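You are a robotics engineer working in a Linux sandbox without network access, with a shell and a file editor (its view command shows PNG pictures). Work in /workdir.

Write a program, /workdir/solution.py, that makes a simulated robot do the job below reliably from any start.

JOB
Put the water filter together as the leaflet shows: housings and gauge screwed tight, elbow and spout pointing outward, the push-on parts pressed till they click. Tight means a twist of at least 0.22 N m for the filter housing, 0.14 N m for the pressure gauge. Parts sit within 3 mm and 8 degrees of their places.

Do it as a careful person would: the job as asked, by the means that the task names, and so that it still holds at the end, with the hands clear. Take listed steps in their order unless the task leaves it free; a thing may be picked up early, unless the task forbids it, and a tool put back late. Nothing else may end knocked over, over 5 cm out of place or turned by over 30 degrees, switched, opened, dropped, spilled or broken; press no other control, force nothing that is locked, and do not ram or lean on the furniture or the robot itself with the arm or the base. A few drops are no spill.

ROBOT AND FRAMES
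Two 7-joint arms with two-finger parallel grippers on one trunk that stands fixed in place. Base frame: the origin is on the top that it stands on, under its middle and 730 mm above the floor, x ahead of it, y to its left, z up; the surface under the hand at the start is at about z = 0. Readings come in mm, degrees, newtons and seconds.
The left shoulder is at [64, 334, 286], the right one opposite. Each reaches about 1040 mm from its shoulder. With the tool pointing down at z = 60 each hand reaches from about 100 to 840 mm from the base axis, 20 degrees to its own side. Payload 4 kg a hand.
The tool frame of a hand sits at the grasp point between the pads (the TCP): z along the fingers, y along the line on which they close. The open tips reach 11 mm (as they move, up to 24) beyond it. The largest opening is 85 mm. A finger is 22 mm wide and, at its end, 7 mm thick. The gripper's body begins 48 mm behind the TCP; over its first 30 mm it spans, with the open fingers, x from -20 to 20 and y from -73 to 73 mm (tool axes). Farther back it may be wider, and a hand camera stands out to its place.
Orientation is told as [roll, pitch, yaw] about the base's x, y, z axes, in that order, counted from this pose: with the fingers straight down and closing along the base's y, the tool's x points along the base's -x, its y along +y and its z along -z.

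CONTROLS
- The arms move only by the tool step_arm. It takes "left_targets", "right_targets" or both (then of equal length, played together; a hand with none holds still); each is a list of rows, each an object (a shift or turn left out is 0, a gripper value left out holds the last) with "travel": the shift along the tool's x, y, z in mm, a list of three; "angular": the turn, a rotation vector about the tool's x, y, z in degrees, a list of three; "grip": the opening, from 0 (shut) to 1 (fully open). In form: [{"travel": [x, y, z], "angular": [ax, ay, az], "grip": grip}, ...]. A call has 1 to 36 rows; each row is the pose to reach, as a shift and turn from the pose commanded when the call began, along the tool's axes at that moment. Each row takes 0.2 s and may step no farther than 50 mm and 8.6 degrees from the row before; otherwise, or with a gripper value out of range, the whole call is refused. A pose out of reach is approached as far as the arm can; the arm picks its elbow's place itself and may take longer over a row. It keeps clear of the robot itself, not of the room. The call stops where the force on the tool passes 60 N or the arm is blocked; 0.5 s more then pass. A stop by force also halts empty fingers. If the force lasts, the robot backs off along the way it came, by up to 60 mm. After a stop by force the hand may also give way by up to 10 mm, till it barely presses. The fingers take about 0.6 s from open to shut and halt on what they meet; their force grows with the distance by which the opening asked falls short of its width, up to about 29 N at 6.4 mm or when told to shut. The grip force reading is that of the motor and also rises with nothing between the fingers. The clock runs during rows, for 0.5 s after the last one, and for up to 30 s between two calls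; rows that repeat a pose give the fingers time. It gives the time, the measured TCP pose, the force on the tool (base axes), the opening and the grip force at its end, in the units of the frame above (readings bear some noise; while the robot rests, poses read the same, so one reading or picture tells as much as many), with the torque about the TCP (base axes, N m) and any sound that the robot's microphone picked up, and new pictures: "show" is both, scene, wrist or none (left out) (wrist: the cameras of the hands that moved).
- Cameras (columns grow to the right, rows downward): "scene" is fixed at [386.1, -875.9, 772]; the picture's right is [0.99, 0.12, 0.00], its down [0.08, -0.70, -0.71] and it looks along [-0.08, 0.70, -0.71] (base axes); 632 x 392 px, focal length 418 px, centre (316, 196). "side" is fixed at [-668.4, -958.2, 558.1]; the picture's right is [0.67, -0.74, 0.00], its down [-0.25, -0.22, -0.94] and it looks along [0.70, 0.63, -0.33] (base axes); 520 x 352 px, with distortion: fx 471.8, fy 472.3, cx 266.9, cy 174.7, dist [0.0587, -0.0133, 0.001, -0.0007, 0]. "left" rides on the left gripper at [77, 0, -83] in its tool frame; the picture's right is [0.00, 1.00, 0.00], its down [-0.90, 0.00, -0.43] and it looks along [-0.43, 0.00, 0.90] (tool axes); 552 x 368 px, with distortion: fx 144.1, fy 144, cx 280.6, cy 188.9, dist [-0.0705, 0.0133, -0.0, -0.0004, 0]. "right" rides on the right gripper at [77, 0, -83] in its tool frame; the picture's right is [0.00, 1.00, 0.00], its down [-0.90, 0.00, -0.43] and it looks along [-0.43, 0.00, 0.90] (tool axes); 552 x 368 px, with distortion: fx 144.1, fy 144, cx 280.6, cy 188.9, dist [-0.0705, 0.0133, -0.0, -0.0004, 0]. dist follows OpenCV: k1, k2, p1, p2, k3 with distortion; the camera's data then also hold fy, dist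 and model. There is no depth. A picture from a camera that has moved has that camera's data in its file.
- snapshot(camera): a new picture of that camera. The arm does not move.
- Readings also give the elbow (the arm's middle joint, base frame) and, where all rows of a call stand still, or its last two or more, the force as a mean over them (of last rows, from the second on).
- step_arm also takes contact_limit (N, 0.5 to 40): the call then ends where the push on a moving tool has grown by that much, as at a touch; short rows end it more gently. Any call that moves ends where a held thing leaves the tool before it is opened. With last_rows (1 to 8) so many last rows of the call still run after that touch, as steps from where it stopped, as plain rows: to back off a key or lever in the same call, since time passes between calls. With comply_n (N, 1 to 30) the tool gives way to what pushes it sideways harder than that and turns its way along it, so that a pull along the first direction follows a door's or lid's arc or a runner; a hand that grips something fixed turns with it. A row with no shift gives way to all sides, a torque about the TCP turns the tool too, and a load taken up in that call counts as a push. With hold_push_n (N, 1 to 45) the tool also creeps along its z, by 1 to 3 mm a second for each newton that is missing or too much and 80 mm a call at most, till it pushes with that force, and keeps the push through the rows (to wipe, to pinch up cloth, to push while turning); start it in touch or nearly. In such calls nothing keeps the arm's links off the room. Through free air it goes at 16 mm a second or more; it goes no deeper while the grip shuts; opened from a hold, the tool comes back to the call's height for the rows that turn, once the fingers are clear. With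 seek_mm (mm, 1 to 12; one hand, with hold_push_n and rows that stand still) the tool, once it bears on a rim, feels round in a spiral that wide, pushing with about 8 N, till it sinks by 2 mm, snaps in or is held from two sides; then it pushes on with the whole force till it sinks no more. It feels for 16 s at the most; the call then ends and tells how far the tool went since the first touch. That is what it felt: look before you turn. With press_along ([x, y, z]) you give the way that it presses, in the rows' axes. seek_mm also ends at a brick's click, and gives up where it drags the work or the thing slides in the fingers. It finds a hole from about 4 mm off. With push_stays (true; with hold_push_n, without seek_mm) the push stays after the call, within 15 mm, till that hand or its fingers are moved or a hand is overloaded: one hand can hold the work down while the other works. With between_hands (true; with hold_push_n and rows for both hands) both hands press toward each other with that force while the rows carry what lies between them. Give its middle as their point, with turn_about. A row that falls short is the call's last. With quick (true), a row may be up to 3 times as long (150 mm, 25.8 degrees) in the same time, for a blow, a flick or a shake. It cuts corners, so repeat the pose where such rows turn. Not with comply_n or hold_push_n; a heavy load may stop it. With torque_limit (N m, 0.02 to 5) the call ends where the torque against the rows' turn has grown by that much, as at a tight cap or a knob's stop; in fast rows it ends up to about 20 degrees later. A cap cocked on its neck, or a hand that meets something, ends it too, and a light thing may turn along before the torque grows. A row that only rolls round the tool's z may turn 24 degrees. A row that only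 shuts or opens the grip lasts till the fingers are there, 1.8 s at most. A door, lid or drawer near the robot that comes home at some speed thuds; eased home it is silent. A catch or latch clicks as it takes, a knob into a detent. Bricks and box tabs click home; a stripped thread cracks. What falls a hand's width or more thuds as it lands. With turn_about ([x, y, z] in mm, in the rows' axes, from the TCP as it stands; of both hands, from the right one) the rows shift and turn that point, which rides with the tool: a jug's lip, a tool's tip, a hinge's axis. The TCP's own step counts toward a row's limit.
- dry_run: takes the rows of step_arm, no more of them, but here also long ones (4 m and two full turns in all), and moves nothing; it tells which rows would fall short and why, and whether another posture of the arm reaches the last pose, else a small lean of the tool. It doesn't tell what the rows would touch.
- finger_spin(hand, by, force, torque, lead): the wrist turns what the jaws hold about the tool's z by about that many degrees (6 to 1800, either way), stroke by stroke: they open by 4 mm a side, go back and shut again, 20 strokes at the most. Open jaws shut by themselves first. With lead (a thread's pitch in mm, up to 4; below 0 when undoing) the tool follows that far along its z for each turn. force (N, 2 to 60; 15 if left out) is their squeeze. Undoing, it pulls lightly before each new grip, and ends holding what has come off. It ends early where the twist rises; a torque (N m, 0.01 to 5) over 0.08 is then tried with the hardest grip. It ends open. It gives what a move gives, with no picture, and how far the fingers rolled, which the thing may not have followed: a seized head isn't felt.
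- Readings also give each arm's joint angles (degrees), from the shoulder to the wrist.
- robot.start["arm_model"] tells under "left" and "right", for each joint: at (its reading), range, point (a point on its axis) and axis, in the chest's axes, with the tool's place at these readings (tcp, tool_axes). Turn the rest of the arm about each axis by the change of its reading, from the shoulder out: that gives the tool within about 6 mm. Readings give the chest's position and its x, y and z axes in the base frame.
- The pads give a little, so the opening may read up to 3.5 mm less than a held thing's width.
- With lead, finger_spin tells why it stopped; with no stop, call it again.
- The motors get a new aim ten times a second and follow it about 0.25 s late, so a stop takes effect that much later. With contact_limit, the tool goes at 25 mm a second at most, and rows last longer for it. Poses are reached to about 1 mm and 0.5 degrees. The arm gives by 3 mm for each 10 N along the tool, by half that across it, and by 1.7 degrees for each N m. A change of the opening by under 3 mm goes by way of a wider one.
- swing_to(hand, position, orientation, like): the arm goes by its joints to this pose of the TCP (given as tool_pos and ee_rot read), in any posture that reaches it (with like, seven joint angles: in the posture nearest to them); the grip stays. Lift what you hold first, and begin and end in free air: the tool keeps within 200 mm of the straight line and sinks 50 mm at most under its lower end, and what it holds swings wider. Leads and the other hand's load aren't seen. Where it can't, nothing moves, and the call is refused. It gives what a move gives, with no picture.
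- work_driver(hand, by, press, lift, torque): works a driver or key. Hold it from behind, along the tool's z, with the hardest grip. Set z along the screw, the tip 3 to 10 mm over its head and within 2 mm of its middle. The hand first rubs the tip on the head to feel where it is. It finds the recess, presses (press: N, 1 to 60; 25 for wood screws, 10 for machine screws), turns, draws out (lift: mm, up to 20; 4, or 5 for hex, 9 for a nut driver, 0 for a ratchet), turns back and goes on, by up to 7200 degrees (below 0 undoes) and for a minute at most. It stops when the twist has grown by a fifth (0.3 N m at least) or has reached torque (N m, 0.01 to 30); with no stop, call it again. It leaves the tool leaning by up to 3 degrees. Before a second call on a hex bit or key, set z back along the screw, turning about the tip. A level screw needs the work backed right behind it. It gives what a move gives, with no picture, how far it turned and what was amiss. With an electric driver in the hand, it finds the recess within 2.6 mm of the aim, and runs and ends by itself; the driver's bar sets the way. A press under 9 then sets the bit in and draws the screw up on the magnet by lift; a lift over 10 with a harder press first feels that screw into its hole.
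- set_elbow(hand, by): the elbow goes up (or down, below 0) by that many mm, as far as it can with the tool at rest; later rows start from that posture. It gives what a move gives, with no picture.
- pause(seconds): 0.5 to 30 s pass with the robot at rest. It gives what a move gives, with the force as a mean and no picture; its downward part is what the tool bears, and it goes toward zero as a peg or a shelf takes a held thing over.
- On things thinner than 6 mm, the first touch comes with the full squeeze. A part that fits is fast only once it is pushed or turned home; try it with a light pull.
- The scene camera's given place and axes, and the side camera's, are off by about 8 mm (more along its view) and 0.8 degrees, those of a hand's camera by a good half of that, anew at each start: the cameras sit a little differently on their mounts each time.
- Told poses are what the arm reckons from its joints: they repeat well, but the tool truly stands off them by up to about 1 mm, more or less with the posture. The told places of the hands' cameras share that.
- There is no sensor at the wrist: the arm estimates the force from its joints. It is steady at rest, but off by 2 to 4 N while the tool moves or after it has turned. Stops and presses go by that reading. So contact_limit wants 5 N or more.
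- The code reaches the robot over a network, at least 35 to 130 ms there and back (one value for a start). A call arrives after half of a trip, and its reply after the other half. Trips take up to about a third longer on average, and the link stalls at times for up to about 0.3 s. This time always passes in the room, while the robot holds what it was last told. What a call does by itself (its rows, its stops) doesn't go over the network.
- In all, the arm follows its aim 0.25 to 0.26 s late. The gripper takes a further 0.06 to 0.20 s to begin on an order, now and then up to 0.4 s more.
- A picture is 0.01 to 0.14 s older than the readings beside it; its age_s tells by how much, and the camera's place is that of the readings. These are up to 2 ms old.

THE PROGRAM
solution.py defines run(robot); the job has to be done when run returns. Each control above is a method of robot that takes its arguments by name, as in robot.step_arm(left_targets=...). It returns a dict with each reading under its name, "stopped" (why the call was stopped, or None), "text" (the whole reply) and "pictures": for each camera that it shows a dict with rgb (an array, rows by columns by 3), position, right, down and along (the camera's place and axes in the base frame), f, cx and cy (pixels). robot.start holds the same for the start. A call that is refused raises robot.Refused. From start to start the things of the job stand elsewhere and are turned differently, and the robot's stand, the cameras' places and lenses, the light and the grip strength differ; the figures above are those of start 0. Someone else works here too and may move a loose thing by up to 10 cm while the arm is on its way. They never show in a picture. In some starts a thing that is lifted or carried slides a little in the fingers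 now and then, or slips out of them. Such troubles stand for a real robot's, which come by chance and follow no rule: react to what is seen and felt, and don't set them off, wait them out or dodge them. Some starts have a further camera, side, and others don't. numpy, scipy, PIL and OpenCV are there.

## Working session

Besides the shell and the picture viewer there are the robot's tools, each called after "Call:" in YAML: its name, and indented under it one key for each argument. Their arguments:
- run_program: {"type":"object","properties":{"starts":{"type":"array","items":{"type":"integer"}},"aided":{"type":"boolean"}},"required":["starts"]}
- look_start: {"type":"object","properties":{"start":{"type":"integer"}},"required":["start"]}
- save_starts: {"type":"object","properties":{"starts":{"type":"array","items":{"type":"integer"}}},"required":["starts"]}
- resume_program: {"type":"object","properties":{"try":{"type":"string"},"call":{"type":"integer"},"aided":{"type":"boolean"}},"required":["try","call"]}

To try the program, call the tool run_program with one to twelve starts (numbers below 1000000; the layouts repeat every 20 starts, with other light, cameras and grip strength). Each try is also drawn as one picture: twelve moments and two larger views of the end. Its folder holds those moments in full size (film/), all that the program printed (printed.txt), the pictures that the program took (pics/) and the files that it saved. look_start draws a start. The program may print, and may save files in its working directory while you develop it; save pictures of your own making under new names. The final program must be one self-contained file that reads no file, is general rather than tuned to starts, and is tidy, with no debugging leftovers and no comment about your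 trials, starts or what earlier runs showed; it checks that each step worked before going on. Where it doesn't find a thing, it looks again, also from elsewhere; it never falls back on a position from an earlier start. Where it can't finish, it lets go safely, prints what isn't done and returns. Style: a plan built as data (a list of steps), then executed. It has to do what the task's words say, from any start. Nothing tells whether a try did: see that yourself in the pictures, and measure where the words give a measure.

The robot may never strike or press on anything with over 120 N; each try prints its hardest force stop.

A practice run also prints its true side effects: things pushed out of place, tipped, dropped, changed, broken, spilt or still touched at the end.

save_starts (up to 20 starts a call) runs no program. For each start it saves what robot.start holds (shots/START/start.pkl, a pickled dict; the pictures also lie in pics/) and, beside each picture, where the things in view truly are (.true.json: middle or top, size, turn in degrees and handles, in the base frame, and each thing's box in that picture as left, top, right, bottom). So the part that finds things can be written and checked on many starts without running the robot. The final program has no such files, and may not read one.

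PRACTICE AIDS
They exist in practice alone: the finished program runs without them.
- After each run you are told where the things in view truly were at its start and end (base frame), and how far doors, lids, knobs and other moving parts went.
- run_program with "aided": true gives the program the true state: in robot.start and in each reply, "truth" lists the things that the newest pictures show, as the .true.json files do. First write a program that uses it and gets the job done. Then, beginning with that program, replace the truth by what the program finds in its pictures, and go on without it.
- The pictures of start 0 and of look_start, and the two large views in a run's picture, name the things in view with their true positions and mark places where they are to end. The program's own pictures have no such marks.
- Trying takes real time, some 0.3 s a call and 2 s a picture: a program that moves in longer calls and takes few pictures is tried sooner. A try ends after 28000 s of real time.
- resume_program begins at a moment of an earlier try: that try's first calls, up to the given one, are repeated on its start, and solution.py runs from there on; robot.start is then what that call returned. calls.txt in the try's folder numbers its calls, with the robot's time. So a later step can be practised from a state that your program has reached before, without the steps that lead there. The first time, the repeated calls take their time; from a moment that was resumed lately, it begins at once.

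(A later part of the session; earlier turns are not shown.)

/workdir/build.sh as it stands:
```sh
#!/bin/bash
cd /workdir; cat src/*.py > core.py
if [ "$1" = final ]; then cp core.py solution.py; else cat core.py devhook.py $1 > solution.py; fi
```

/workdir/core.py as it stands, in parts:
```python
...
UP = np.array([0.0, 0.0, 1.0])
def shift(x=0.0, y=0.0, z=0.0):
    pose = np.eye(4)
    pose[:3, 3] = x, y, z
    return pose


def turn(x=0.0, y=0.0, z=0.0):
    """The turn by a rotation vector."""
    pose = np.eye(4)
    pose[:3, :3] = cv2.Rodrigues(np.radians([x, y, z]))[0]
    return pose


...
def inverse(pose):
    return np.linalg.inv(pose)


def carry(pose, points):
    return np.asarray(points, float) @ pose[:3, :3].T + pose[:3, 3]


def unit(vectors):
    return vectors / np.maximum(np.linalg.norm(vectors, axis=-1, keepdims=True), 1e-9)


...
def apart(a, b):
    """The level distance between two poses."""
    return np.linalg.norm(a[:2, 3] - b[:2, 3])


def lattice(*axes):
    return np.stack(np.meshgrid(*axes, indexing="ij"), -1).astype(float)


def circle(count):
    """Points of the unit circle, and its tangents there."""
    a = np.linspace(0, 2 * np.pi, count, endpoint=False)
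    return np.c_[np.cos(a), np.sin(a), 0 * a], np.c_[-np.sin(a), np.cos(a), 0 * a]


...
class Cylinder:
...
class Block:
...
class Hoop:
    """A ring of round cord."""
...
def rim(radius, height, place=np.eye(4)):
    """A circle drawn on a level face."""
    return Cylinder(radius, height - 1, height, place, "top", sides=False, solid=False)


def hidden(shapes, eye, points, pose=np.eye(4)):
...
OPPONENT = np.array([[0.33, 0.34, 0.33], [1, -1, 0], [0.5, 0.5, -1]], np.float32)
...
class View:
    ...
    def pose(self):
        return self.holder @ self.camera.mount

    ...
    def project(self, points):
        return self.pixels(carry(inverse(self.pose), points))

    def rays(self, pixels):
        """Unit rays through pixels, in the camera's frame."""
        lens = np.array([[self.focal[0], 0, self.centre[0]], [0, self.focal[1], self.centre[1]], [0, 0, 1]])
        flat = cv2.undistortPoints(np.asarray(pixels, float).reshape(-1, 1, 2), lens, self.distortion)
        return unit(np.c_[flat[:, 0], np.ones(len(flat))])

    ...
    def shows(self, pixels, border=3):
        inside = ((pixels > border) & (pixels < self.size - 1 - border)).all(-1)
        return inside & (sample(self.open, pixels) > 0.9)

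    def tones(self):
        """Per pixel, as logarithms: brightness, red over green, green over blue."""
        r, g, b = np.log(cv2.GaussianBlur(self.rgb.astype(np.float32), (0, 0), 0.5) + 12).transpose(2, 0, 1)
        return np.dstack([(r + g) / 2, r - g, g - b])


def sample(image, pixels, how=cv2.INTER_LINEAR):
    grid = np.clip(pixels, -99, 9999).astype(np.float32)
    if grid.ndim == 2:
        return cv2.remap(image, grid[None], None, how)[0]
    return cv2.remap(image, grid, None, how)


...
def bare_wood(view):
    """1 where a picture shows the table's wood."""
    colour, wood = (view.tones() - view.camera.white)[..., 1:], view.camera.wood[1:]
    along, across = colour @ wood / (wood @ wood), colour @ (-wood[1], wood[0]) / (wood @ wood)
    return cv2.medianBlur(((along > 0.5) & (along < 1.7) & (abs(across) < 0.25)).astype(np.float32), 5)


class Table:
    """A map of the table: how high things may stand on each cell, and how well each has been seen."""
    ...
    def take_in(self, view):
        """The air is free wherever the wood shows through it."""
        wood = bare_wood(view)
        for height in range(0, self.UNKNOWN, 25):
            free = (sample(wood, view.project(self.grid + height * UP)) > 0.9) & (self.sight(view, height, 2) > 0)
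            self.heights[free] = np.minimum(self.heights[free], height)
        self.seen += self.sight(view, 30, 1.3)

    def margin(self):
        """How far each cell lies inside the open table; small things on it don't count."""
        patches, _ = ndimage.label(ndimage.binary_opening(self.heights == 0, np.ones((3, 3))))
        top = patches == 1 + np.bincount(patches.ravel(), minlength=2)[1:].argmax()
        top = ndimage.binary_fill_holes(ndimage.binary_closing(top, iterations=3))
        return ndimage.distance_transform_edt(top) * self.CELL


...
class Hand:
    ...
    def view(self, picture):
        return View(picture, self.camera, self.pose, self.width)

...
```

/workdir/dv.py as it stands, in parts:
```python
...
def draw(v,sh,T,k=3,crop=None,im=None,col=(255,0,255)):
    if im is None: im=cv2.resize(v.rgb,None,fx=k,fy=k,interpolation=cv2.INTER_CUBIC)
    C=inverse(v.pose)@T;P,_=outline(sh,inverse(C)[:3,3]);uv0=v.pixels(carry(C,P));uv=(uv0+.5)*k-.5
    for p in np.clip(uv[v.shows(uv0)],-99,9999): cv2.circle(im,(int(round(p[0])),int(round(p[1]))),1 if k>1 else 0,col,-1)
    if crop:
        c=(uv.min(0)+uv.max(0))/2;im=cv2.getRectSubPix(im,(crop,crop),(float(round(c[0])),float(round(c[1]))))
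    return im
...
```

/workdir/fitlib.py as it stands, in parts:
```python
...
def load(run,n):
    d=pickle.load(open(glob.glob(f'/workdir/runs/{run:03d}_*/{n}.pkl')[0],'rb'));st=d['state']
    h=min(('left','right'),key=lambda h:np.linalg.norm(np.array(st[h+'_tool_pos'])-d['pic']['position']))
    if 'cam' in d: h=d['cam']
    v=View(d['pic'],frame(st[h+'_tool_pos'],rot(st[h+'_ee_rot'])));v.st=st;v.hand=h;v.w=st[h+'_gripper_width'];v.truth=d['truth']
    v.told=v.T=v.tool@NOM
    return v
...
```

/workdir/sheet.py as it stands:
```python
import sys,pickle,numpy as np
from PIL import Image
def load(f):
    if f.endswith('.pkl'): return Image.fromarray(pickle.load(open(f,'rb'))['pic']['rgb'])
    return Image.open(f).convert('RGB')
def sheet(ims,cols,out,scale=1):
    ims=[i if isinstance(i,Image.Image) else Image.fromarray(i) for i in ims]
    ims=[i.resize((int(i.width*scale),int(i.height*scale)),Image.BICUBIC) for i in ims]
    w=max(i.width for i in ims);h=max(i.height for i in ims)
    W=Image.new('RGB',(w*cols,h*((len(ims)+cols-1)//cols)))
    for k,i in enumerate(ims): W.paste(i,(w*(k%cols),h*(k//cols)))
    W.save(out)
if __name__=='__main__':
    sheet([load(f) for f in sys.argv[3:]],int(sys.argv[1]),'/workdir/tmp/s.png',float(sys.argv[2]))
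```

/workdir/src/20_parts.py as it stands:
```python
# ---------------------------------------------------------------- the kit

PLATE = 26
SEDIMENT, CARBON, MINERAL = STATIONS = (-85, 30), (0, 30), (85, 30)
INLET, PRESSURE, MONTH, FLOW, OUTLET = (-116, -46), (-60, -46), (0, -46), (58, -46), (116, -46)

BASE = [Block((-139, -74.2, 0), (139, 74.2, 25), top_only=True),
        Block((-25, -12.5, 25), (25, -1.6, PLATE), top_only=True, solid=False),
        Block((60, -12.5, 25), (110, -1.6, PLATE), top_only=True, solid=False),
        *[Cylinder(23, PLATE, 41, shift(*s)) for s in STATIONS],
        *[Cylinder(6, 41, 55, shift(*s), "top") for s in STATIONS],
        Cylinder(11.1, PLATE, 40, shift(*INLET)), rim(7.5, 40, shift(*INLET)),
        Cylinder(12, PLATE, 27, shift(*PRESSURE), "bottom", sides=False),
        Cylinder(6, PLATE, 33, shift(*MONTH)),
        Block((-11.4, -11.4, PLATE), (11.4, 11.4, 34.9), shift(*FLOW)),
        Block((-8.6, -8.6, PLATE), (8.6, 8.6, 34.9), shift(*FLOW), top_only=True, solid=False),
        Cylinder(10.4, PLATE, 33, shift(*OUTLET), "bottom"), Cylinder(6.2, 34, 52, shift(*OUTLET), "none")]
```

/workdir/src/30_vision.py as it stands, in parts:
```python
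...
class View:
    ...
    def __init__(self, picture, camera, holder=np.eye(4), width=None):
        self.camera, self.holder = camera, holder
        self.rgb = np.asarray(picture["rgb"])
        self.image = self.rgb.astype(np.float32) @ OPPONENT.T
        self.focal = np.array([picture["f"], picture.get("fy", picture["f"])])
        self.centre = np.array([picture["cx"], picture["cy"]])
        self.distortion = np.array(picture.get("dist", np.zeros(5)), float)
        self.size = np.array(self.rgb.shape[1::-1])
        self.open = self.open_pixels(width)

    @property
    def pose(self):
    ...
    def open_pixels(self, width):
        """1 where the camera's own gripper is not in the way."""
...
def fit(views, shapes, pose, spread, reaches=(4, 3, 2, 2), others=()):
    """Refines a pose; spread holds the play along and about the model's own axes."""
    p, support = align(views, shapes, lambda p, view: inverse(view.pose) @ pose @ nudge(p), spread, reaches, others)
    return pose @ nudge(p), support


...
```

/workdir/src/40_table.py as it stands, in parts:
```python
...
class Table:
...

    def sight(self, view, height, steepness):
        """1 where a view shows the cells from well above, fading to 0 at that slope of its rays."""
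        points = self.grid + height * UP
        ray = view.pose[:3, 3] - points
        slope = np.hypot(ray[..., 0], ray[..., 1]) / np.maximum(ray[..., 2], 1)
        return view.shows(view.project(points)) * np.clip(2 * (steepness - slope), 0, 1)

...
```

```bash
cd /workdir && ls runs/004*/*.pkl runs/005*/*.pkl runs/007*/*.pkl | xargs -n1 basename | tr '\n' ' '; grep -n "NOM" fitlib.py | head -3; python3 - <<'E'
import pickle,glob,cv2
from sheet import sheet
ims=[]
for f in sorted(glob.glob('runs/004*/*_pre.pkl')):
    ims.append(pickle.load(open(f,'rb'))['pic']['rgb'][110:260,205:355])
sheet(ims,6,'tmp/s.png',2.2)
E
```

```text
cap_held.pkl cap_pre.pkl cap_side.pkl cap_under.pkl collar_held.pkl collar_pre.pkl collar_side.pkl collar_under.pkl dial_held.pkl dial_pre.pkl dial_side.pkl dial_under.pkl gauge_held.pkl gauge_pre.pkl gauge_side.pkl gauge_under.pkl green_held.pkl green_pre.pkl green_side.pkl green_under.pkl hand0.pkl hand1.pkl hand2.pkl hand3.pkl hand4.pkl hand5.pkl hand6.pkl housing_held.pkl housing_pre.pkl housing_side.pkl housing_under.pkl knob_held.pkl knob_pre.pkl knob_side.pkl knob_under.pkl ring_held.pkl ring_pre.pkl ring_side.pkl ring_under.pkl screen_held.pkl screen_pre.pkl screen_side.pkl screen_under.pkl self0.pkl self1.pkl self2.pkl self3.pkl self4.pkl self5.pkl self6.pkl spout_held.pkl spout_pre.pkl spout_side.pkl spout_under.pkl valve_held.pkl valve_pre.pkl valve_side.pkl valve_under.pkl black0_hover.pkl cap-85_hover.pkl cap0_hover.pkl cap85_hover.pkl green85_hover.pkl housing85_hover.pkl ring-85_hover.pkl ring0_hover.pkl ring85_hover.pkl white-85_hover.pkl collar_done.pkl collar_hover.pkl dial_done.pkl dial_hover.pkl g.pkl gauge_done.pkl gauge_hover.pkl gs148.pkl gs165.pkl gs37.pkl gs44.pkl gs91.pkl knob_done.pkl knob_hover.pkl screen_done.pkl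 screen_hover.pkl valve_done.pkl valve_hover.pkl 34:    v.told=v.T=v.tool@NOM
36:NOM=frame((77,0,-83),np.array([[0,1,0],[-.9026,0,-.4305],[-.4305,0,.9026]]).T)
```

View /workdir/tmp/s.png

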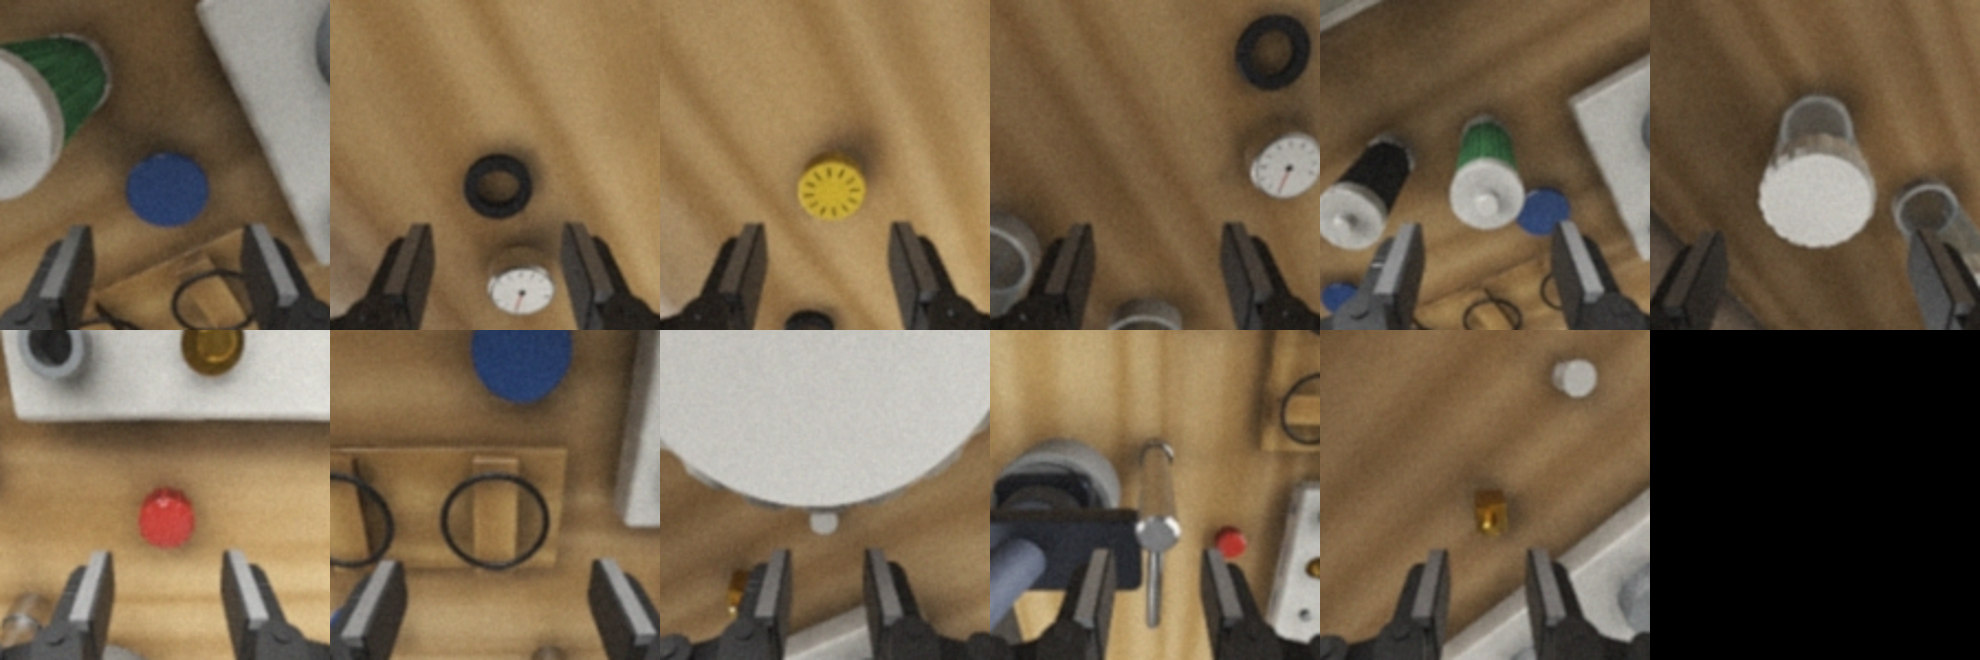

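```bash
cd /workdir && cat >> dv.py <<'E'
def data():
    D=pickle.load(open('/workdir/tmp/data.pkl','rb'))
    for d in D.values():
        for v in d['views']: v.image=None
    return D
def wake(d):
    for v in d['views']: v.image=v.rgb.astype(np.float32)@OPPONENT.T
E
cat > t4.py <<'E'
from dv import *
from collections import defaultdict
D=data();S=defaultdict(list)
spec={'cap':(12,15),'collar':(14.5,8),'screen':(2,24),'housing':(15,124),'cartridge':(12,90),'elbow':(6,40),'ring':(26,19),'gauge':(8,28),'marker':(8,14)}
for s,d in D.items():
    obs=[Cylinder(t['size'][1]/2+2,0,t['foot_top_z'][1]-1,shift(*t['centre'][:2])) for t in d['truth'] if t['name'].endswith(('housing','cartridge'))]+[Cylinder(60,0,600,shift(60,330)),Cylinder(60,0,600,shift(60,-330)),Cylinder(70,0,200)]
    for v in d['views']:
        t=v.tones()-v.camera.white;w=bare_wood(v)*v.open;k=cv2.GaussianBlur(w,(0,0),20)+1e-3
        t[...,0]-=(cv2.GaussianBlur(w*t[...,0],(0,0),20)+1e-3*v.camera.wood[0])/k;eye=v.pose[:3,3]
        def add(n,P,ob=obs):
            px=v.project(P)
            if v.shows(px).all() and not hidden(ob,eye,P).any() and np.linalg.norm(P[0,:2]-eye[:2])<1.3*(eye[2]-P[0,2]): S[n].append(np.median(sample(t,px),0))
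        for u in d['truth']:
            n=u['name'].split()[-1];c=np.r_[u['centre'][:2],0]
            if n=='elbow': c=c+carry(turn(z=u['yaw']),(9.5,0,0))
            if n in spec: add(n,c+circle(16)[0]*spec[n][0]+UP*spec[n][1])
            if n in('cap','screen','collar'): add('wood',c+circle(3)[0]+(30,0,0))
            if n=='cartridge' and np.linalg.norm((eye-c)[:2])>80: add(u['name'],c+unit((eye-c)*(1,1,0))*20.5+np.outer([35,50,65],UP))
            if n=='housing' and np.linalg.norm((eye-c)[:2])>100: add('tube',c+unit((eye-c)*(1,1,0))*30.5+np.outer([35,50,65],UP))
for n,x in S.items(): print(n.ljust(16),len(x),*np.percentile(x,[1,10,50,90,99],axis=0).T)
E
python3 t4.py
```

```text
cap              175 [-0.85 -0.77 -0.66 -0.33 -0.16] [-0.52 -0.47 -0.32 -0.15 -0.07] [-0.53 -0.51 -0.45 -0.28 -0.18]
wood             328 [-0.46 -0.25 -0.05  0.1   0.19] [-0.11  0.08  0.17  0.22  0.24] [-0.26  0.01  0.29  0.37  0.42]
ring             161 [-0.85 -0.73 -0.49 -0.26 -0.15] [0.09 0.16 0.2  0.24 0.25] [0.09 0.21 0.32 0.41 0.51]
green cartridge  77 [-0.9  -0.75 -0.58 -0.38 -0.28] [-0.53 -0.47 -0.42 -0.36 -0.21] [0.28 0.31 0.38 0.43 0.48]
screen           66 [0.18 0.23 0.3  0.36 0.43] [-0.   -0.    0.01  0.04  0.06] [-0.01 -0.    0.01  0.05  0.06]
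collar           41 [-1.06 -1.01 -0.9  -0.7  -0.65] [0.01 0.03 0.07 0.13 0.17] [-0.02  0.01  0.08  0.19  0.25]
housing          52 [0.21 0.28 0.41 0.58 0.67] [-0.04 -0.01 -0.    0.01  0.02] [-0.04 -0.02 -0.01  0.01  0.03]
tube             179 [-0.59 -0.43 -0.31 -0.19 -0.03] [-0.03  0.    0.06  0.1   0.12] [-0.01  0.04  0.1   0.17  0.2 ]
elbow            49 [-0.12 -0.06  0.01  0.1   0.17] [-0.05 -0.03 -0.02  0.    0.01] [-0.06 -0.04 -0.02  0.01  0.02]
white cartridge  63 [-0.18 -0.11 -0.    0.19  0.41] [0.03 0.04 0.07 0.09 0.11] [0.05 0.06 0.1  0.14 0.16]
black cartridge  36 [-1.2  -1.14 -0.94 -0.57 -0.4 ] [-0.01  0.01  0.04  0.07  0.1 ] [-0.05 -0.03  0.01  0.05  0.08]
gauge            3 [0.31 0.32 0.34 0.34 0.34] [-0.01 -0.01 -0.   -0.   -0.  ] [-0.02 -0.02 -0.02 -0.02 -0.02]
marker           11 [0.14 0.15 0.19 0.2  0.21] [0.09 0.09 0.1  0.1  0.1 ] [0.57 0.62 0.77 0.84 0.84]
```

```bash
cd /workdir && cat >> src/20_parts.py <<'E'
# The arms' columns and the camera pole with its bracket.
FIXTURES = [Cylinder(50, 0, 650, shift(60, 330)), Cylinder(50, 0, 650, shift(60, -330)),
            Cylinder(46, 0, 85), Block((-75, -23, 0), (66, 23, 88)), Cylinder(16, 0, 650, shift(0, 0, 85) @ turn(y=-20))]


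@dataclass(frozen=True, eq=False)
class Kind:
    name: str
    shapes: list
    radius: float
    height: float
    face: tuple             # what shows from above: colour, inner and outer radius, height
    flank: str = None       # the colour of its side, where that tells it from others
    period: int = 0         # the turn after which it looks the same; 0 if it is round
    arm: float = 0          # how far an arm stands out along its x


def cartridge(colour, flank):
    shapes = [Cylinder(18, 0, 82, rims="bottom"), Cylinder(18, 82, 90, rims="top"), Cylinder(6, 90, 98, rims="top")]
    return Kind(colour + " cartridge", shapes, 18, 98, ("white", 9, 18, 90), flank)


RING = Kind("sealing ring", [Hoop(26, 2)], 28, 4, ("cord", 24, 28, 2))
WHITE, BLACK, GREEN = cartridge("white", "cream"), cartridge("black", "black"), cartridge("green", "green")
CAP = Kind("centering cap", [Cylinder(21.5, 10, 15)], 21.5, 15, ("blue", 0, 21.5, 15))
HOUSING = Kind("filter housing", [Cylinder(27, 104, 124, rims="top"), Cylinder(26.5, 14, 104, rims="none", solid=False),
                                  rim(28, 0)], 28, 124, ("white", 0, 27, 124))
COLLAR = Kind("spout collar", [Cylinder(18, 0, 8), rim(11, 8)], 18, 8, ("black", 11, 18, 8))
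VALVE = Kind("valve", [Block((-8, -8, 0), (8, 8, 20)), Cylinder(3.5, 20, 31.5, rims="top")], 11.3, 32,
             ("brass", 0, 9, 16), period=90)
SCREEN = Kind("inlet screen", [Cylinder(7, 0, 24)], 7, 24, ("white", 0, 7, 24))
DIAL = Kind("month marker", [Cylinder(17, 0, 14)], 17, 14, ("yellow", 0, 17, 14))
GAUGE = Kind("pressure gauge", [Cylinder(18, 10, 28, rims="none"), rim(16.3, 28)], 18, 28, ("white", 0, 16.5, 28))
KNOB = Kind("valve knob", [Cylinder(14.3, 0, 18)], 14.5, 18, ("red", 0, 14, 18))
ELBOW = Kind("inlet elbow", [Cylinder(15.5, 0, 38, rims="bottom"), rim(13, 40),
                             Cylinder(6.2, 15, 30, shift(z=31) @ turn(y=90), "none"),
                             Cylinder(7, 30, 34, shift(z=31) @ turn(y=90))], 15.5, 40,
             ("grey", 0, 14, 40), period=360, arm=35)
SPOUT = Kind("spout", [Cylinder(12.6, 0, 22, rims="bottom"), Cylinder(10.3, 22, 137, rims="top"),
                       Cylinder(3.8, 10, 69, shift(z=127) @ turn(y=90), "none"),
                       Cylinder(4, 105, 127, shift(65), "none")], 13, 137,
             ("chrome", 0, 10, 137), period=360, arm=70)

RACK_TOP = 17       # the rings lie on the bars of a rack


E
cat > src/45_finding.py <<'E'
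# ---------------------------------------------------------------- finding parts

# Ranges of a pixel's tones: its brightness beside that of the wood around, red over green, green over blue.
COLOURS = {"white": ((0.16, 9), (-0.06, 0.06), (-0.06, 0.08)),
           "grey": ((-0.25, 0.18), (-0.08, 0.03), (-0.1, 0.04)),
           "chrome": ((-9, 9), (-0.06, 0.07), (-0.08, 0.11)),
           "cream": ((-0.25, 9), (0, 0.11), (0, 0.17)),
           "black": ((-9, -0.5), (-0.06, 0.15), (-0.1, 0.22)),
           "blue": ((-9, 0.1), (-9, -0.04), (-9, -0.15)),
           "green": ((-9, 0.1), (-9, -0.15), (0.12, 9)),
           "red": ((-9, 9), (0.38, 9), (-0.1, 0.25)),
           "yellow": ((-0.1, 9), (0, 0.17), (0.5, 9)),
           "brass": ((-9, 9), (0.08, 0.45), (0.52, 9))}


def colour_map(view, colour):
    """How well each pixel matches a colour, from 0 to 1; "cord" is any thin dark line."""
    if view.shades is None:
        view.shades = (view.tones() - view.camera.white).astype(np.float32)
        wood = bare_wood(view) * view.open + 1e-4
        light = view.shades[..., 0]
        light -= cv2.GaussianBlur(wood * light, (0, 0), 20) / cv2.GaussianBlur(wood, (0, 0), 20)
    if colour == "cord":
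        return np.clip(5 * cv2.morphologyEx(view.shades[..., 0], cv2.MORPH_BLACKHAT, np.ones((9, 9))) - 0.4, 0, 1)
    low, high = np.float32(COLOURS[colour]).T
    inside = np.minimum(view.shades - low, high - view.shades) / np.float32([0.12, 0.04, 0.07])
    return np.clip(1 + inside.min(2), 0, 1)


def candidates(view, kind, level, cell=2.5):
    """Places at which one view shows something like the face of a part that stands on that level."""
    colour, inner, outer, height = kind.face
    eye = view.pose[:3, 3]
    reach = 1.5 * (eye[2] - level - height)
    if reach < 50:
        return []
    grid = lattice(*(eye[:2, None] + np.arange(-reach, reach, cell)), [level + height])[:, :, 0]
    pixels = view.project(grid)
    above = sample(colour_map(view, colour) * view.open, pixels)
    radius = np.linalg.norm(lattice(*[np.arange(-40, 41, cell)] * 2), axis=2)
    face, around = (radius >= inner) & (radius <= outer), abs(radius - outer - 7) < 3
    score = cv2.filter2D(above, -1, face / face.sum() - around / around.sum())
    peaks = (score > 0.4) & (score == ndimage.maximum_filter(score, 11))
    return [shift(x, y, level) for x, y, _ in grid[peaks]]


def likeness(view, kind, pose):
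    """How well the colours at a pose match a part's, from 0 to 1."""
    def share(colour, points):
        pixels = view.project(carry(pose, points))
        shown = view.shows(pixels)
        return sample(colour_map(view, colour), pixels) @ shown / max(shown.sum(), 1)

    colour, inner, outer, height = kind.face
    ring = circle(16)[0]
    face = np.vstack([ring * (inner + k * (outer - inner)) for k in (0.35, 0.65)])
    return max(share(colour, face + height * UP) - 0.7 * share(colour, ring * (outer + 6) + height * UP), 0)


E
python3 - <<'E'
s=open('/workdir/src/30_vision.py').read()
s=s.replace("        self.open = self.open_pixels(width)\n","        self.open = self.open_pixels(width)\n        self.shades = None\n")
open('/workdir/src/30_vision.py','w').write(s)
s=open('/workdir/dv.py').read()
s=s.replace("for v in d['views']: v.image=None","for v in d['views']: v.image=v.shades=None")
open('/workdir/dv.py','w').write(s)
E
./build.sh b_survey.py
cat > t5.py <<'E'
from dv import *
from collections import defaultdict
D=data();K=[RING,WHITE,CAP,HOUSING,COLLAR,VALVE,SCREEN,DIAL,GAUGE,KNOB,ELBOW,SPOUT]
for s,d in D.items():
    T=Table();t0=time.time()
    for v in d['views']: T.take_in(v)
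    m=T.margin();o=[]
    for k in K:
        C=[]
        for v in d['views']:
            for p in candidates(v,k,17*(k is RING)):
                i=((p[:2,3]-T.grid[0,0,:2])/10).round().astype(int);l=(inverse(d['base'])@p)[:2,3]
                if (i<0).any() or (i>=m.shape).any() or m[tuple(i)]==0 or (abs(l)<(140,75)).all(): continue
                for c in C:
                    if apart(c[0],p)<7: c[1]+=1;break
                else: C.append([p,1])
        o.append(k.name.split()[-1][:4]+':'+','.join(map(str,sorted([c[1] for c in C])[::-1][:5 if k in K[:4] else 3]))+f'({len(C)})')
    print(s,len(d['views']),round(time.time()-t0),*o)
    for v in d['views']: v.shades=None
E
python3 t5.py
```

```text
20 12 5 ring:8,7,3,1(4) cart:4,3,3,1,1(29) cap:11,6,3(3) hous:2,1,1,1,1(21) coll:5,2,2(20) valv:10,1,1(10) scre:10,5,3(57) mark:2(1) gaug:5,5,2(20) knob:11(1) elbo:6,4,3(22) spou:2,2,2(99)
24 21 11 ring:6,5,4,2,2(9) cart:3,3,2,2,2(91) cap:5,5,3,3,2(13) hous:10,9,7,6,5(64) coll:5,3,2(23) valv:9,4,4(11) scre:13,4,3(228) mark:7(1) gaug:5,2,1(66) knob:2,1,1(5) elbo:4,3,3(89) spou:3,2,2(216)
21 19 8 ring:11,8,5,1,1(11) cart:4,4,3,2,1(76) cap:7,6,4,1,1(6) hous:2,2,2,1,1(37) coll:8,7,2(29) valv:6,4,3(22) scre:7,6,3(137) mark:11(1) gaug:8,2,1(48) knob:10,1,1(3) elbo:5,2,2(61) spou:2,2,2(196)
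22 19 10 ring:11,8,5,1,1(6) cart:7,3,2,2,2(103) cap:9,7,4,1,1(5) hous:9,5,3,3,2(71) coll:3,3,2(20) valv:6,6,6(24) scre:13,5,4(219) mark:12,2(2) gaug:4,4,4(104) knob:9,2,2(3) elbo:6,3,2(109) spou:2,2,2(215)
23 19 10 ring:11,7,6,2,2(13) cart:9,6,6,3,1(82) cap:13,7,5,3,2(5) hous:5,4,3,1,1(53) coll:7,4,3(34) valv:4,3,2(20) scre:10,7,5(263) mark:3(1) gaug:2,2,2(100) knob:5,3,2(6) elbo:2,2,2(79) spou:2,2,2(211)
26 17 8 ring:8,4,3,3,1(11) cart:6,4,2,2,2(70) cap:6,5,4,2(4) hous:4,2,2,2,2(46) coll:10,3,3(26) valv:6,4,3(25) scre:5,3,3(161) mark:3,2,1(3) gaug:4,3,2(59) knob:9,2,1(3) elbo:6,2,2(51) spou:2,2,2(178)
27 19 7 ring:11,7,2,2,1(12) cart:9,3,2,2,2(71) cap:5,4,3,1,1(7) hous:4,3,2,2,1(31) coll:8,3,2(37) valv:4,3,3(18) scre:9,7,5(157) mark:3(1) gaug:12,3,3(60) knob:3,2,2(6) elbo:5,3,3(56) spou:3,2,2(190)
29 17 9 ring:12,8,5,1,1(7) cart:8,3,3,2,1(76) cap:13,11,9(3) hous:2,2,1,1,1(41) coll:6,3,2(21) valv:6,2,2(12) scre:9,9,7(151) mark:(0) gaug:11,2,2(55) knob:3,1,1(4) elbo:6,2,1(27) spou:2,2,2(206)
31 19 9 ring:12,7,5,1,1(8) cart:8,5,4,4,3(101) cap:13,9,6,2,1(6) hous:10,8,7,5,3(70) coll:7,2,1(26) valv:5,4,2(16) scre:10,10,7(222) mark:1(1) gaug:13,3,3(81) knob:6,1,1(3) elbo:5,4,3(98) spou:4,2,2(203)
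33 19 9 ring:12,11,7,1,1(11) cart:2,2,2,2,2(70) cap:15,4,4,1,1(11) hous:3,2,2,1,1(35) coll:4,3,2(23) valv:5,4,3(23) scre:5,4,3(148) mark:9(1) gaug:4,2,1(45) knob:3,1,1(4) elbo:10,3,2(73) spou:2,2,2(167)
34 4 2 ring:3,3,2,1(4) cart:3,2,1,1,1(17) cap:3,1,1(3) hous:2,1,1,1,1(7) coll:3,2,2(7) valv:1,1,1(6) scre:3,1,1(42) mark:(0) gaug:1,1,1(17) knob:4(1) elbo:3,1,1(16) spou:1,1,1(56)
35 6 2 ring:5,3,2(3) cart:3,2,1,1,1(21) cap:5,2,1(3) hous:9,5,3,1,1(20) coll:2,1,1(9) valv:2,2(2) scre:2,1,1(43) mark:2(1) gaug:2,1,1(17) knob:1,1(2) elbo:2,1,1(14) spou:2,1,1(52)
36 6 3 ring:6,4,3,2,1(7) cart:1,1,1,1,1(19) cap:7,6,4,1(4) hous:1,1,1,1,1(12) coll:3,2,2(14) valv:1,1,1(4) scre:5,2,2(35) mark:1(1) gaug:1,1,1(14) knob:5(1) elbo:2,1,1(22) spou:2,2,2(63)
38 4 2 ring:1,1(2) cart:4,3,3,2,1(28) cap:3,3,1(3) hous:2,1,1,1,1(22) coll:1,1,1(5) valv:2,1,1(3) scre:2,2,2(71) mark:(0) gaug:3,2,2(28) knob:1,1(2) elbo:3,1,1(12) spou:1,1,1(58)
```

```bash
cd /workdir && python3 - <<'E'
s=open('src/45_finding.py').read()
a=s.index('def colour_map');b=s.index('def candidates');c=s.index('def likeness')
s=s[:a]+'''@dataclass(eq=False)
class Part:
    kind: Kind
    pose: np.ndarray


def per_view(function):
    """Keeps what a function has worked out from a view."""
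    def remembered(view, *details):
        if (function, details) not in view.memory:
            view.memory[function, details] = function(view, *details)
        return view.memory[function, details]
    return remembered


@per_view
def shades(view):
    tones = (view.tones() - view.camera.white).astype(np.float32)
    wood = bare_wood(view) * view.open + 1e-4
    tones[..., 0] -= cv2.GaussianBlur(wood * tones[..., 0], (0, 0), 20) / cv2.GaussianBlur(wood, (0, 0), 20)
    return tones


@per_view
def colour_map(view, colour):
    """How well each pixel matches a colour, from 0 to 1; "cord" is any thin dark line."""
    tones = shades(view)
    if colour == "cord":
        return np.clip(5 * cv2.morphologyEx(tones[..., 0], cv2.MORPH_BLACKHAT, np.ones((9, 9))) - 0.4, 0, 1)
    low, high = np.float32(COLOURS[colour]).T
    return np.clip(1 + (np.minimum(tones - low, high - tones) / np.float32([0.12, 0.04, 0.07])).min(2), 0, 1)


@per_view
'''+s[b:c].replace("[shift(x, y, level) for x, y, _ in grid[peaks]]","list(grid[peaks] - height * UP)")+'''def likeness(view, kind, places, others):
    """For each place: how well its colours match a part's, and how good the view of it is."""
    def share(colour, offsets):
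        points = places[:, None] + offsets
        pixels = view.project(points)
        shown = view.shows(pixels)
        for shapes, pose in others:
            shown &= ~hidden(shapes, eye, points.reshape(-1, 3), pose).reshape(shown.shape)
        return (sample(colour_map(view, colour), pixels) * shown).sum(1) / np.maximum(shown.sum(1), 1), shown.mean(1)

    colour, inner, outer, height = kind.face
    eye, ring = view.pose[:3, 3], circle(12)[0]
    face, shown = share(colour, ring * (inner + (outer - inner) * np.tile([[0.35], [0.65]], (6, 1))) + height * UP)
    around, _ = share(colour, ring * (outer + 6) + height * UP)
    ray = eye - places - height * UP
    steep = np.clip(2 * (1.6 - np.hypot(ray[:, 0], ray[:, 1]) / np.maximum(ray[:, 2], 1)), 0, 1)
    return np.maximum(face - 0.7 * around, 0), shown ** 2 * steep * np.minimum(320 / np.linalg.norm(ray, axis=1), 1)


def flank_match(views, kind, place):
    """How well the side of a part at that place has the colour of its kind."""
    matches, weights = [0], [0.2]
    for view in views:
        ray = view.pose[:3, 3] - place - 50 * UP
        pixels = view.project(place + kind.radius * unit(ray * (1, 1, 0)) + np.outer((30, 45, 60), UP))
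        matches.append(sample(colour_map(view, kind.flank), pixels).mean())
        weights.append(view.shows(pixels).all() * np.clip(4 * (np.hypot(*ray[:2]) - 35) / ray[2], 0, 1))
    return np.average(matches, weights=weights)


def fit_standing(views, kind, pose, others=()):
    """Fits an upright part near a pose, trying its headings."""
    if kind.period:
        tries = [fit(views, kind.shapes, pose @ turn(z=yaw), (2, 2, 0, 0, 0, 4), (2.5,), others)
                 for yaw in range(0, kind.period, 10)]
        pose = max(tries, key=lambda found: found[1])[0]
    return fit(views, kind.shapes, pose, (4, 4, 0, 0, 0, 6 * bool(kind.period)), (3, 2, 2), others)


def sightings(views, kind, level, allowed, others):
    """Parts of a kind that the views agree on, as (belief, pose); allowed tells where they can be."""
    places = np.array([place for view in views for place in candidates(view, kind, level)]).reshape(-1, 3)
    places = places[allowed(places)]
    if not len(places):
        return []
    match, weight = np.array([likeness(view, kind, places, others) for view in views]).transpose(1, 2, 0)
    agreed = (match * weight).sum(1) / (weight.sum(1) + 0.5)
    found = []
    while agreed.max() > 0.3 and len(found) < 8:
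        best = agreed.argmax()
        clear = [views[i] for i in np.argsort(-weight[best] * match[best])[:5] if weight[best, i] > 0.15]
        pose, support = fit_standing(clear, kind, shift(*places[best]), others)
        belief = agreed[best] * support * (flank_match(clear, kind, pose[:3, 3]) if kind.flank else 1)
        found.append((belief, pose, agreed[best], support, weight[best].sum(), clear))
        agreed[np.linalg.norm(places - places[best], axis=1) < 20] = 0
    return found


'''
open('src/45_finding.py','w').write(s)
s=open('/workdir/src/30_vision.py').read()
s=s.replace("self.shades = None","self.memory = {}")
open('/workdir/src/30_vision.py','w').write(s)
s=open('/workdir/dv.py').read()
s=s.replace("v.image=v.shades=None","v.image=None;v.memory={}")
open('/workdir/dv.py','w').write(s)
s=open('/workdir/src/40_table.py').read()
s=s.replace('''    def sight(''','''    def at(self, layer, points):
        """The values of a map layer under points."""
        cells = np.round((points[..., :2] - self.grid[0, 0, :2]) / self.CELL).astype(int)
        cells = np.clip(cells, 0, np.array(layer.shape) - 1)
        return layer[cells[..., 0], cells[..., 1]]

    def sight(''')
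open('/workdir/src/40_table.py','w').write(s)
E
./build.sh b_survey.py
cat > t5.py <<'E'
from dv import *
D=data();K=[(HOUSING,3),(CAP,3),(GREEN,1),(BLACK,1),(WHITE,1),(RING,3),(DIAL,1),(KNOB,1),(GAUGE,1),(ELBOW,1),(COLLAR,1),(SPOUT,1),(SCREEN,1),(VALVE,1)]
ims=[]
for s,d in D.items():
    if len(d['views'])<10 or (sys.argv[1:] and str(s) not in sys.argv): continue
    T=Table();t0=time.time();wake(d);V=[v for v in d['views'] if v.holder[2,3]>150]
    for v in V: T.take_in(v)
    m=T.margin();o=[];P=[]
    for k,n in K:
        def allowed(p):
            ok=(T.at(m,p)>0)&(abs(carry(inverse(d['base']),p)[:,:2])>(140,75)).any(1)&~hidden(FIXTURES,np.array([0,0,1e5]),p+UP)
            for q in P: ok&=np.linalg.norm(p[:,:2]-q.pose[:2,3],axis=1)>q.kind.radius+k.radius-3
            return ok
        F=sorted(sightings(V,k,17*(k is RING),allowed,[(FIXTURES,np.eye(4))]+[(q.kind.shapes,q.pose) for q in P if q.kind.height>50]),key=lambda f:-f[0])
        P+=[Part(k,f[1]) for f in F[:n]]
        tr=[np.array(t['centre'][:2])+(carry(turn(z=t['yaw']),(9.5,0,0))[:2] if k is ELBOW else 0) for t in d['truth'] if t['name']==k.name]
        err=max([min(np.linalg.norm(t-f[1][:2,3]) for t in tr) for f in F[:n]] or [99]) if tr else 0
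        o.append(k.name.split()[k.flank is None and -1][:4]+':'+'/'.join(f'{f[0]*100:.0f}' for f in F[n-1:n+1])+(f'!{err:.0f}' if err>2.5 else ''))
        if k in(SPOUT,VALVE,ELBOW,GAUGE,DIAL,KNOB): ims.append(draw(F[0][5][0],k.shapes,F[0][1],2 if k is SPOUT else 4,160) if F and F[0][5] else np.zeros((9,9,3),np.uint8))
    print(s,round(time.time()-t0),*o)
    for v in d['views']: v.memory={};v.image=None
sheet(ims,12,'tmp/s.png',1)
E
python3 t5.py
```

```text
20 9 hous:2!218 cap:43 gree:48/0 blac:25/5 whit:39/10 ring:27!4 mark:48 knob:74 gaug:58/14 elbo:56/9 coll:42 spou:21/17 scre:68/36 valv:56
24 14 hous:20/6 cap:33!4 gree:35/0 blac:34/2 whit:37/0 ring:43 mark:53 knob:27 gaug:51/6 elbo:35/10 coll:32/4 spou:31/17 scre:36/12 valv:31
21 14 hous:37/8 cap:64 gree:50/0 blac:41/1 whit:46/2 ring:55 mark:67 knob:62 gaug:54/11 elbo:50/12 coll:62 spou:43/16 scre:62/13 valv:49
22 15 hous:37/10 cap:62 gree:35/0 blac:31/0 whit:49/4 ring:51 mark:73 knob:54 gaug:64/18 elbo:54/14 coll:42 spou:35/20 scre:68/13 valv:49
23 14 hous:36/13 cap:67 gree:50/0 blac:56/0 whit:52/5 ring:63 mark:39 knob:39 gaug:56/13 elbo:53/15 coll:35/13 spou:41/24 scre:57/30 valv:27/12
26 13 hous:36/16 cap:68 gree:45/0 blac:40/0 whit:46/5 ring:65 mark:66 knob:72 gaug:66/14 elbo:62/9 coll:64 spou:40/22 scre:55/20 valv:55/10
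27 12 hous:41/10 cap:54 gree:39/0 blac:40/0 whit:43/0 ring:65 mark:62 knob:38 gaug:57/7 elbo:52/9 coll:48 spou:33/13 scre:58/11 valv:51
29 11 hous:39/8 cap:62 gree:50/0 blac:48/0 whit:51/1 ring:59 mark: knob:50 gaug:64/12 elbo:53/8 coll:44 spou:46/18 scre:56/13 valv:51/17
31 14 hous:35/7 cap:65 gree:55/0 blac:47/0 whit:46/2 ring:58 mark:23 knob:56 gaug:66/11 elbo:44/16 coll:51 spou:55/19 scre:52/14 valv:48
33 12 hous:34/13 cap:67 gree:53/0 blac:49/2 whit:17/6 ring:56 mark:65 knob:47 gaug:59/11 elbo:62/18 coll:52 spou:51/21 scre:46/16 valv:54
```

View /workdir/tmp/s.png

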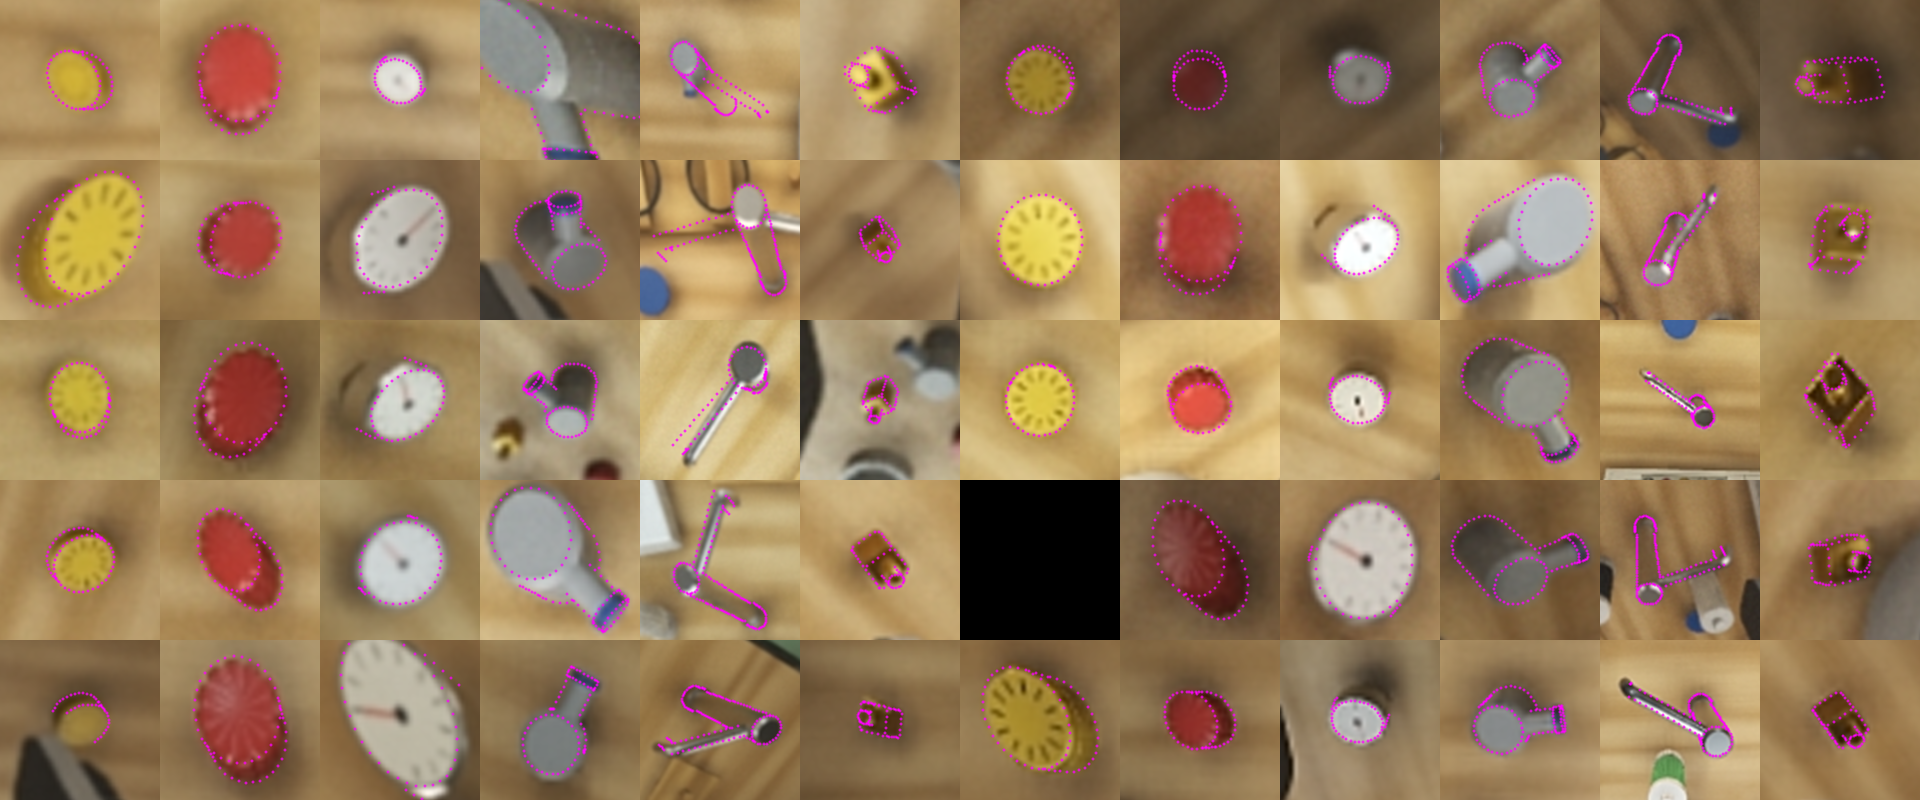

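```bash
cd /workdir && python3 - <<'E'
s=open('src/45_finding.py').read()
a=s.index('def fit_standing');b=s.index('def sightings')
s=s[:a]+'''def arm_match(views, kind, pose):
    """How well a part's arm, at this pose, stands out from the wood."""
    points = carry(pose, lattice(np.linspace(kind.radius + 5, kind.arm - 5, 8), (-11, 0, 11), [kind.height - 9.5]))
    return np.mean([sample(colour_map(view, "chrome") * view.open, view.project(points[:, :, 0])) @ (-0.3, 1, -0.3)
                    for view in views]) if kind.arm else 0


def fit_standing(views, kind, pose, others=()):
    """Fits an upright part near a pose, trying its headings."""
    if kind.period:
        turned = [pose @ turn(z=yaw) for yaw in range(0, kind.period, 5 if kind.arm else 10)]
        turned.sort(key=lambda guess: -arm_match(views, kind, guess))
        tries = [fit(views, kind.shapes, guess, (3, 3, 0, 0, 0, 4), (3, 2), others) for guess in turned[:9]]
        pose = max(tries, key=lambda found: found[1] + 0.3 * arm_match(views, kind, found[0]))[0]
    return fit(views, kind.shapes, pose, (4, 4, 0, 0, 0, 6 * bool(kind.period)), (3, 2, 2), others)


'''+s[b:]
open('src/45_finding.py','w').write(s)
E
./build.sh b_survey.py; python3 - <<'E'
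from dv import *
d=data()[29];ims=[]
for v in d['views']:
    t=shades(v);sc=cv2.GaussianBlur(((t[...,2]-2*abs(t[...,1]))*(t[...,0]>0)*v.open).astype(np.float32),(0,0),3);i=np.unravel_index(sc.argmax(),sc.shape)
    if sc[i]>.2:
        r=v.pose[:3,:3]@v.rays([i[::-1]])[0];p=v.pose[:3,3]+r*(14-v.pose[2,3])/r[2];print(p.round(),t[i],v.rgb[i],v.camera.white)
E
```

```text
[ 247. -222.   14.] [0.15 0.2  0.95] [152 120  35] [5.19 0.01 0.07]
[ 160. 1598.   14.] [0.16 0.18 0.74] [119  94  35] [5.31 0.03 0.05]
[ 247. -222.   14.] [0.19 0.2  0.96] [148 117  34] [5.19 0.01 0.07]
[ 244. -225.   14.] [0.21 0.19 0.87] [153 123  41] [5.19 0.01 0.07]
[ 245. -223.   14.] [0.18 0.21 0.95] [138 107  31] [5.19 0.01 0.07]
[ 246. -226.   14.] [0.12 0.2  0.9 ] [161 125  41] [5.31 0.03 0.05]
```

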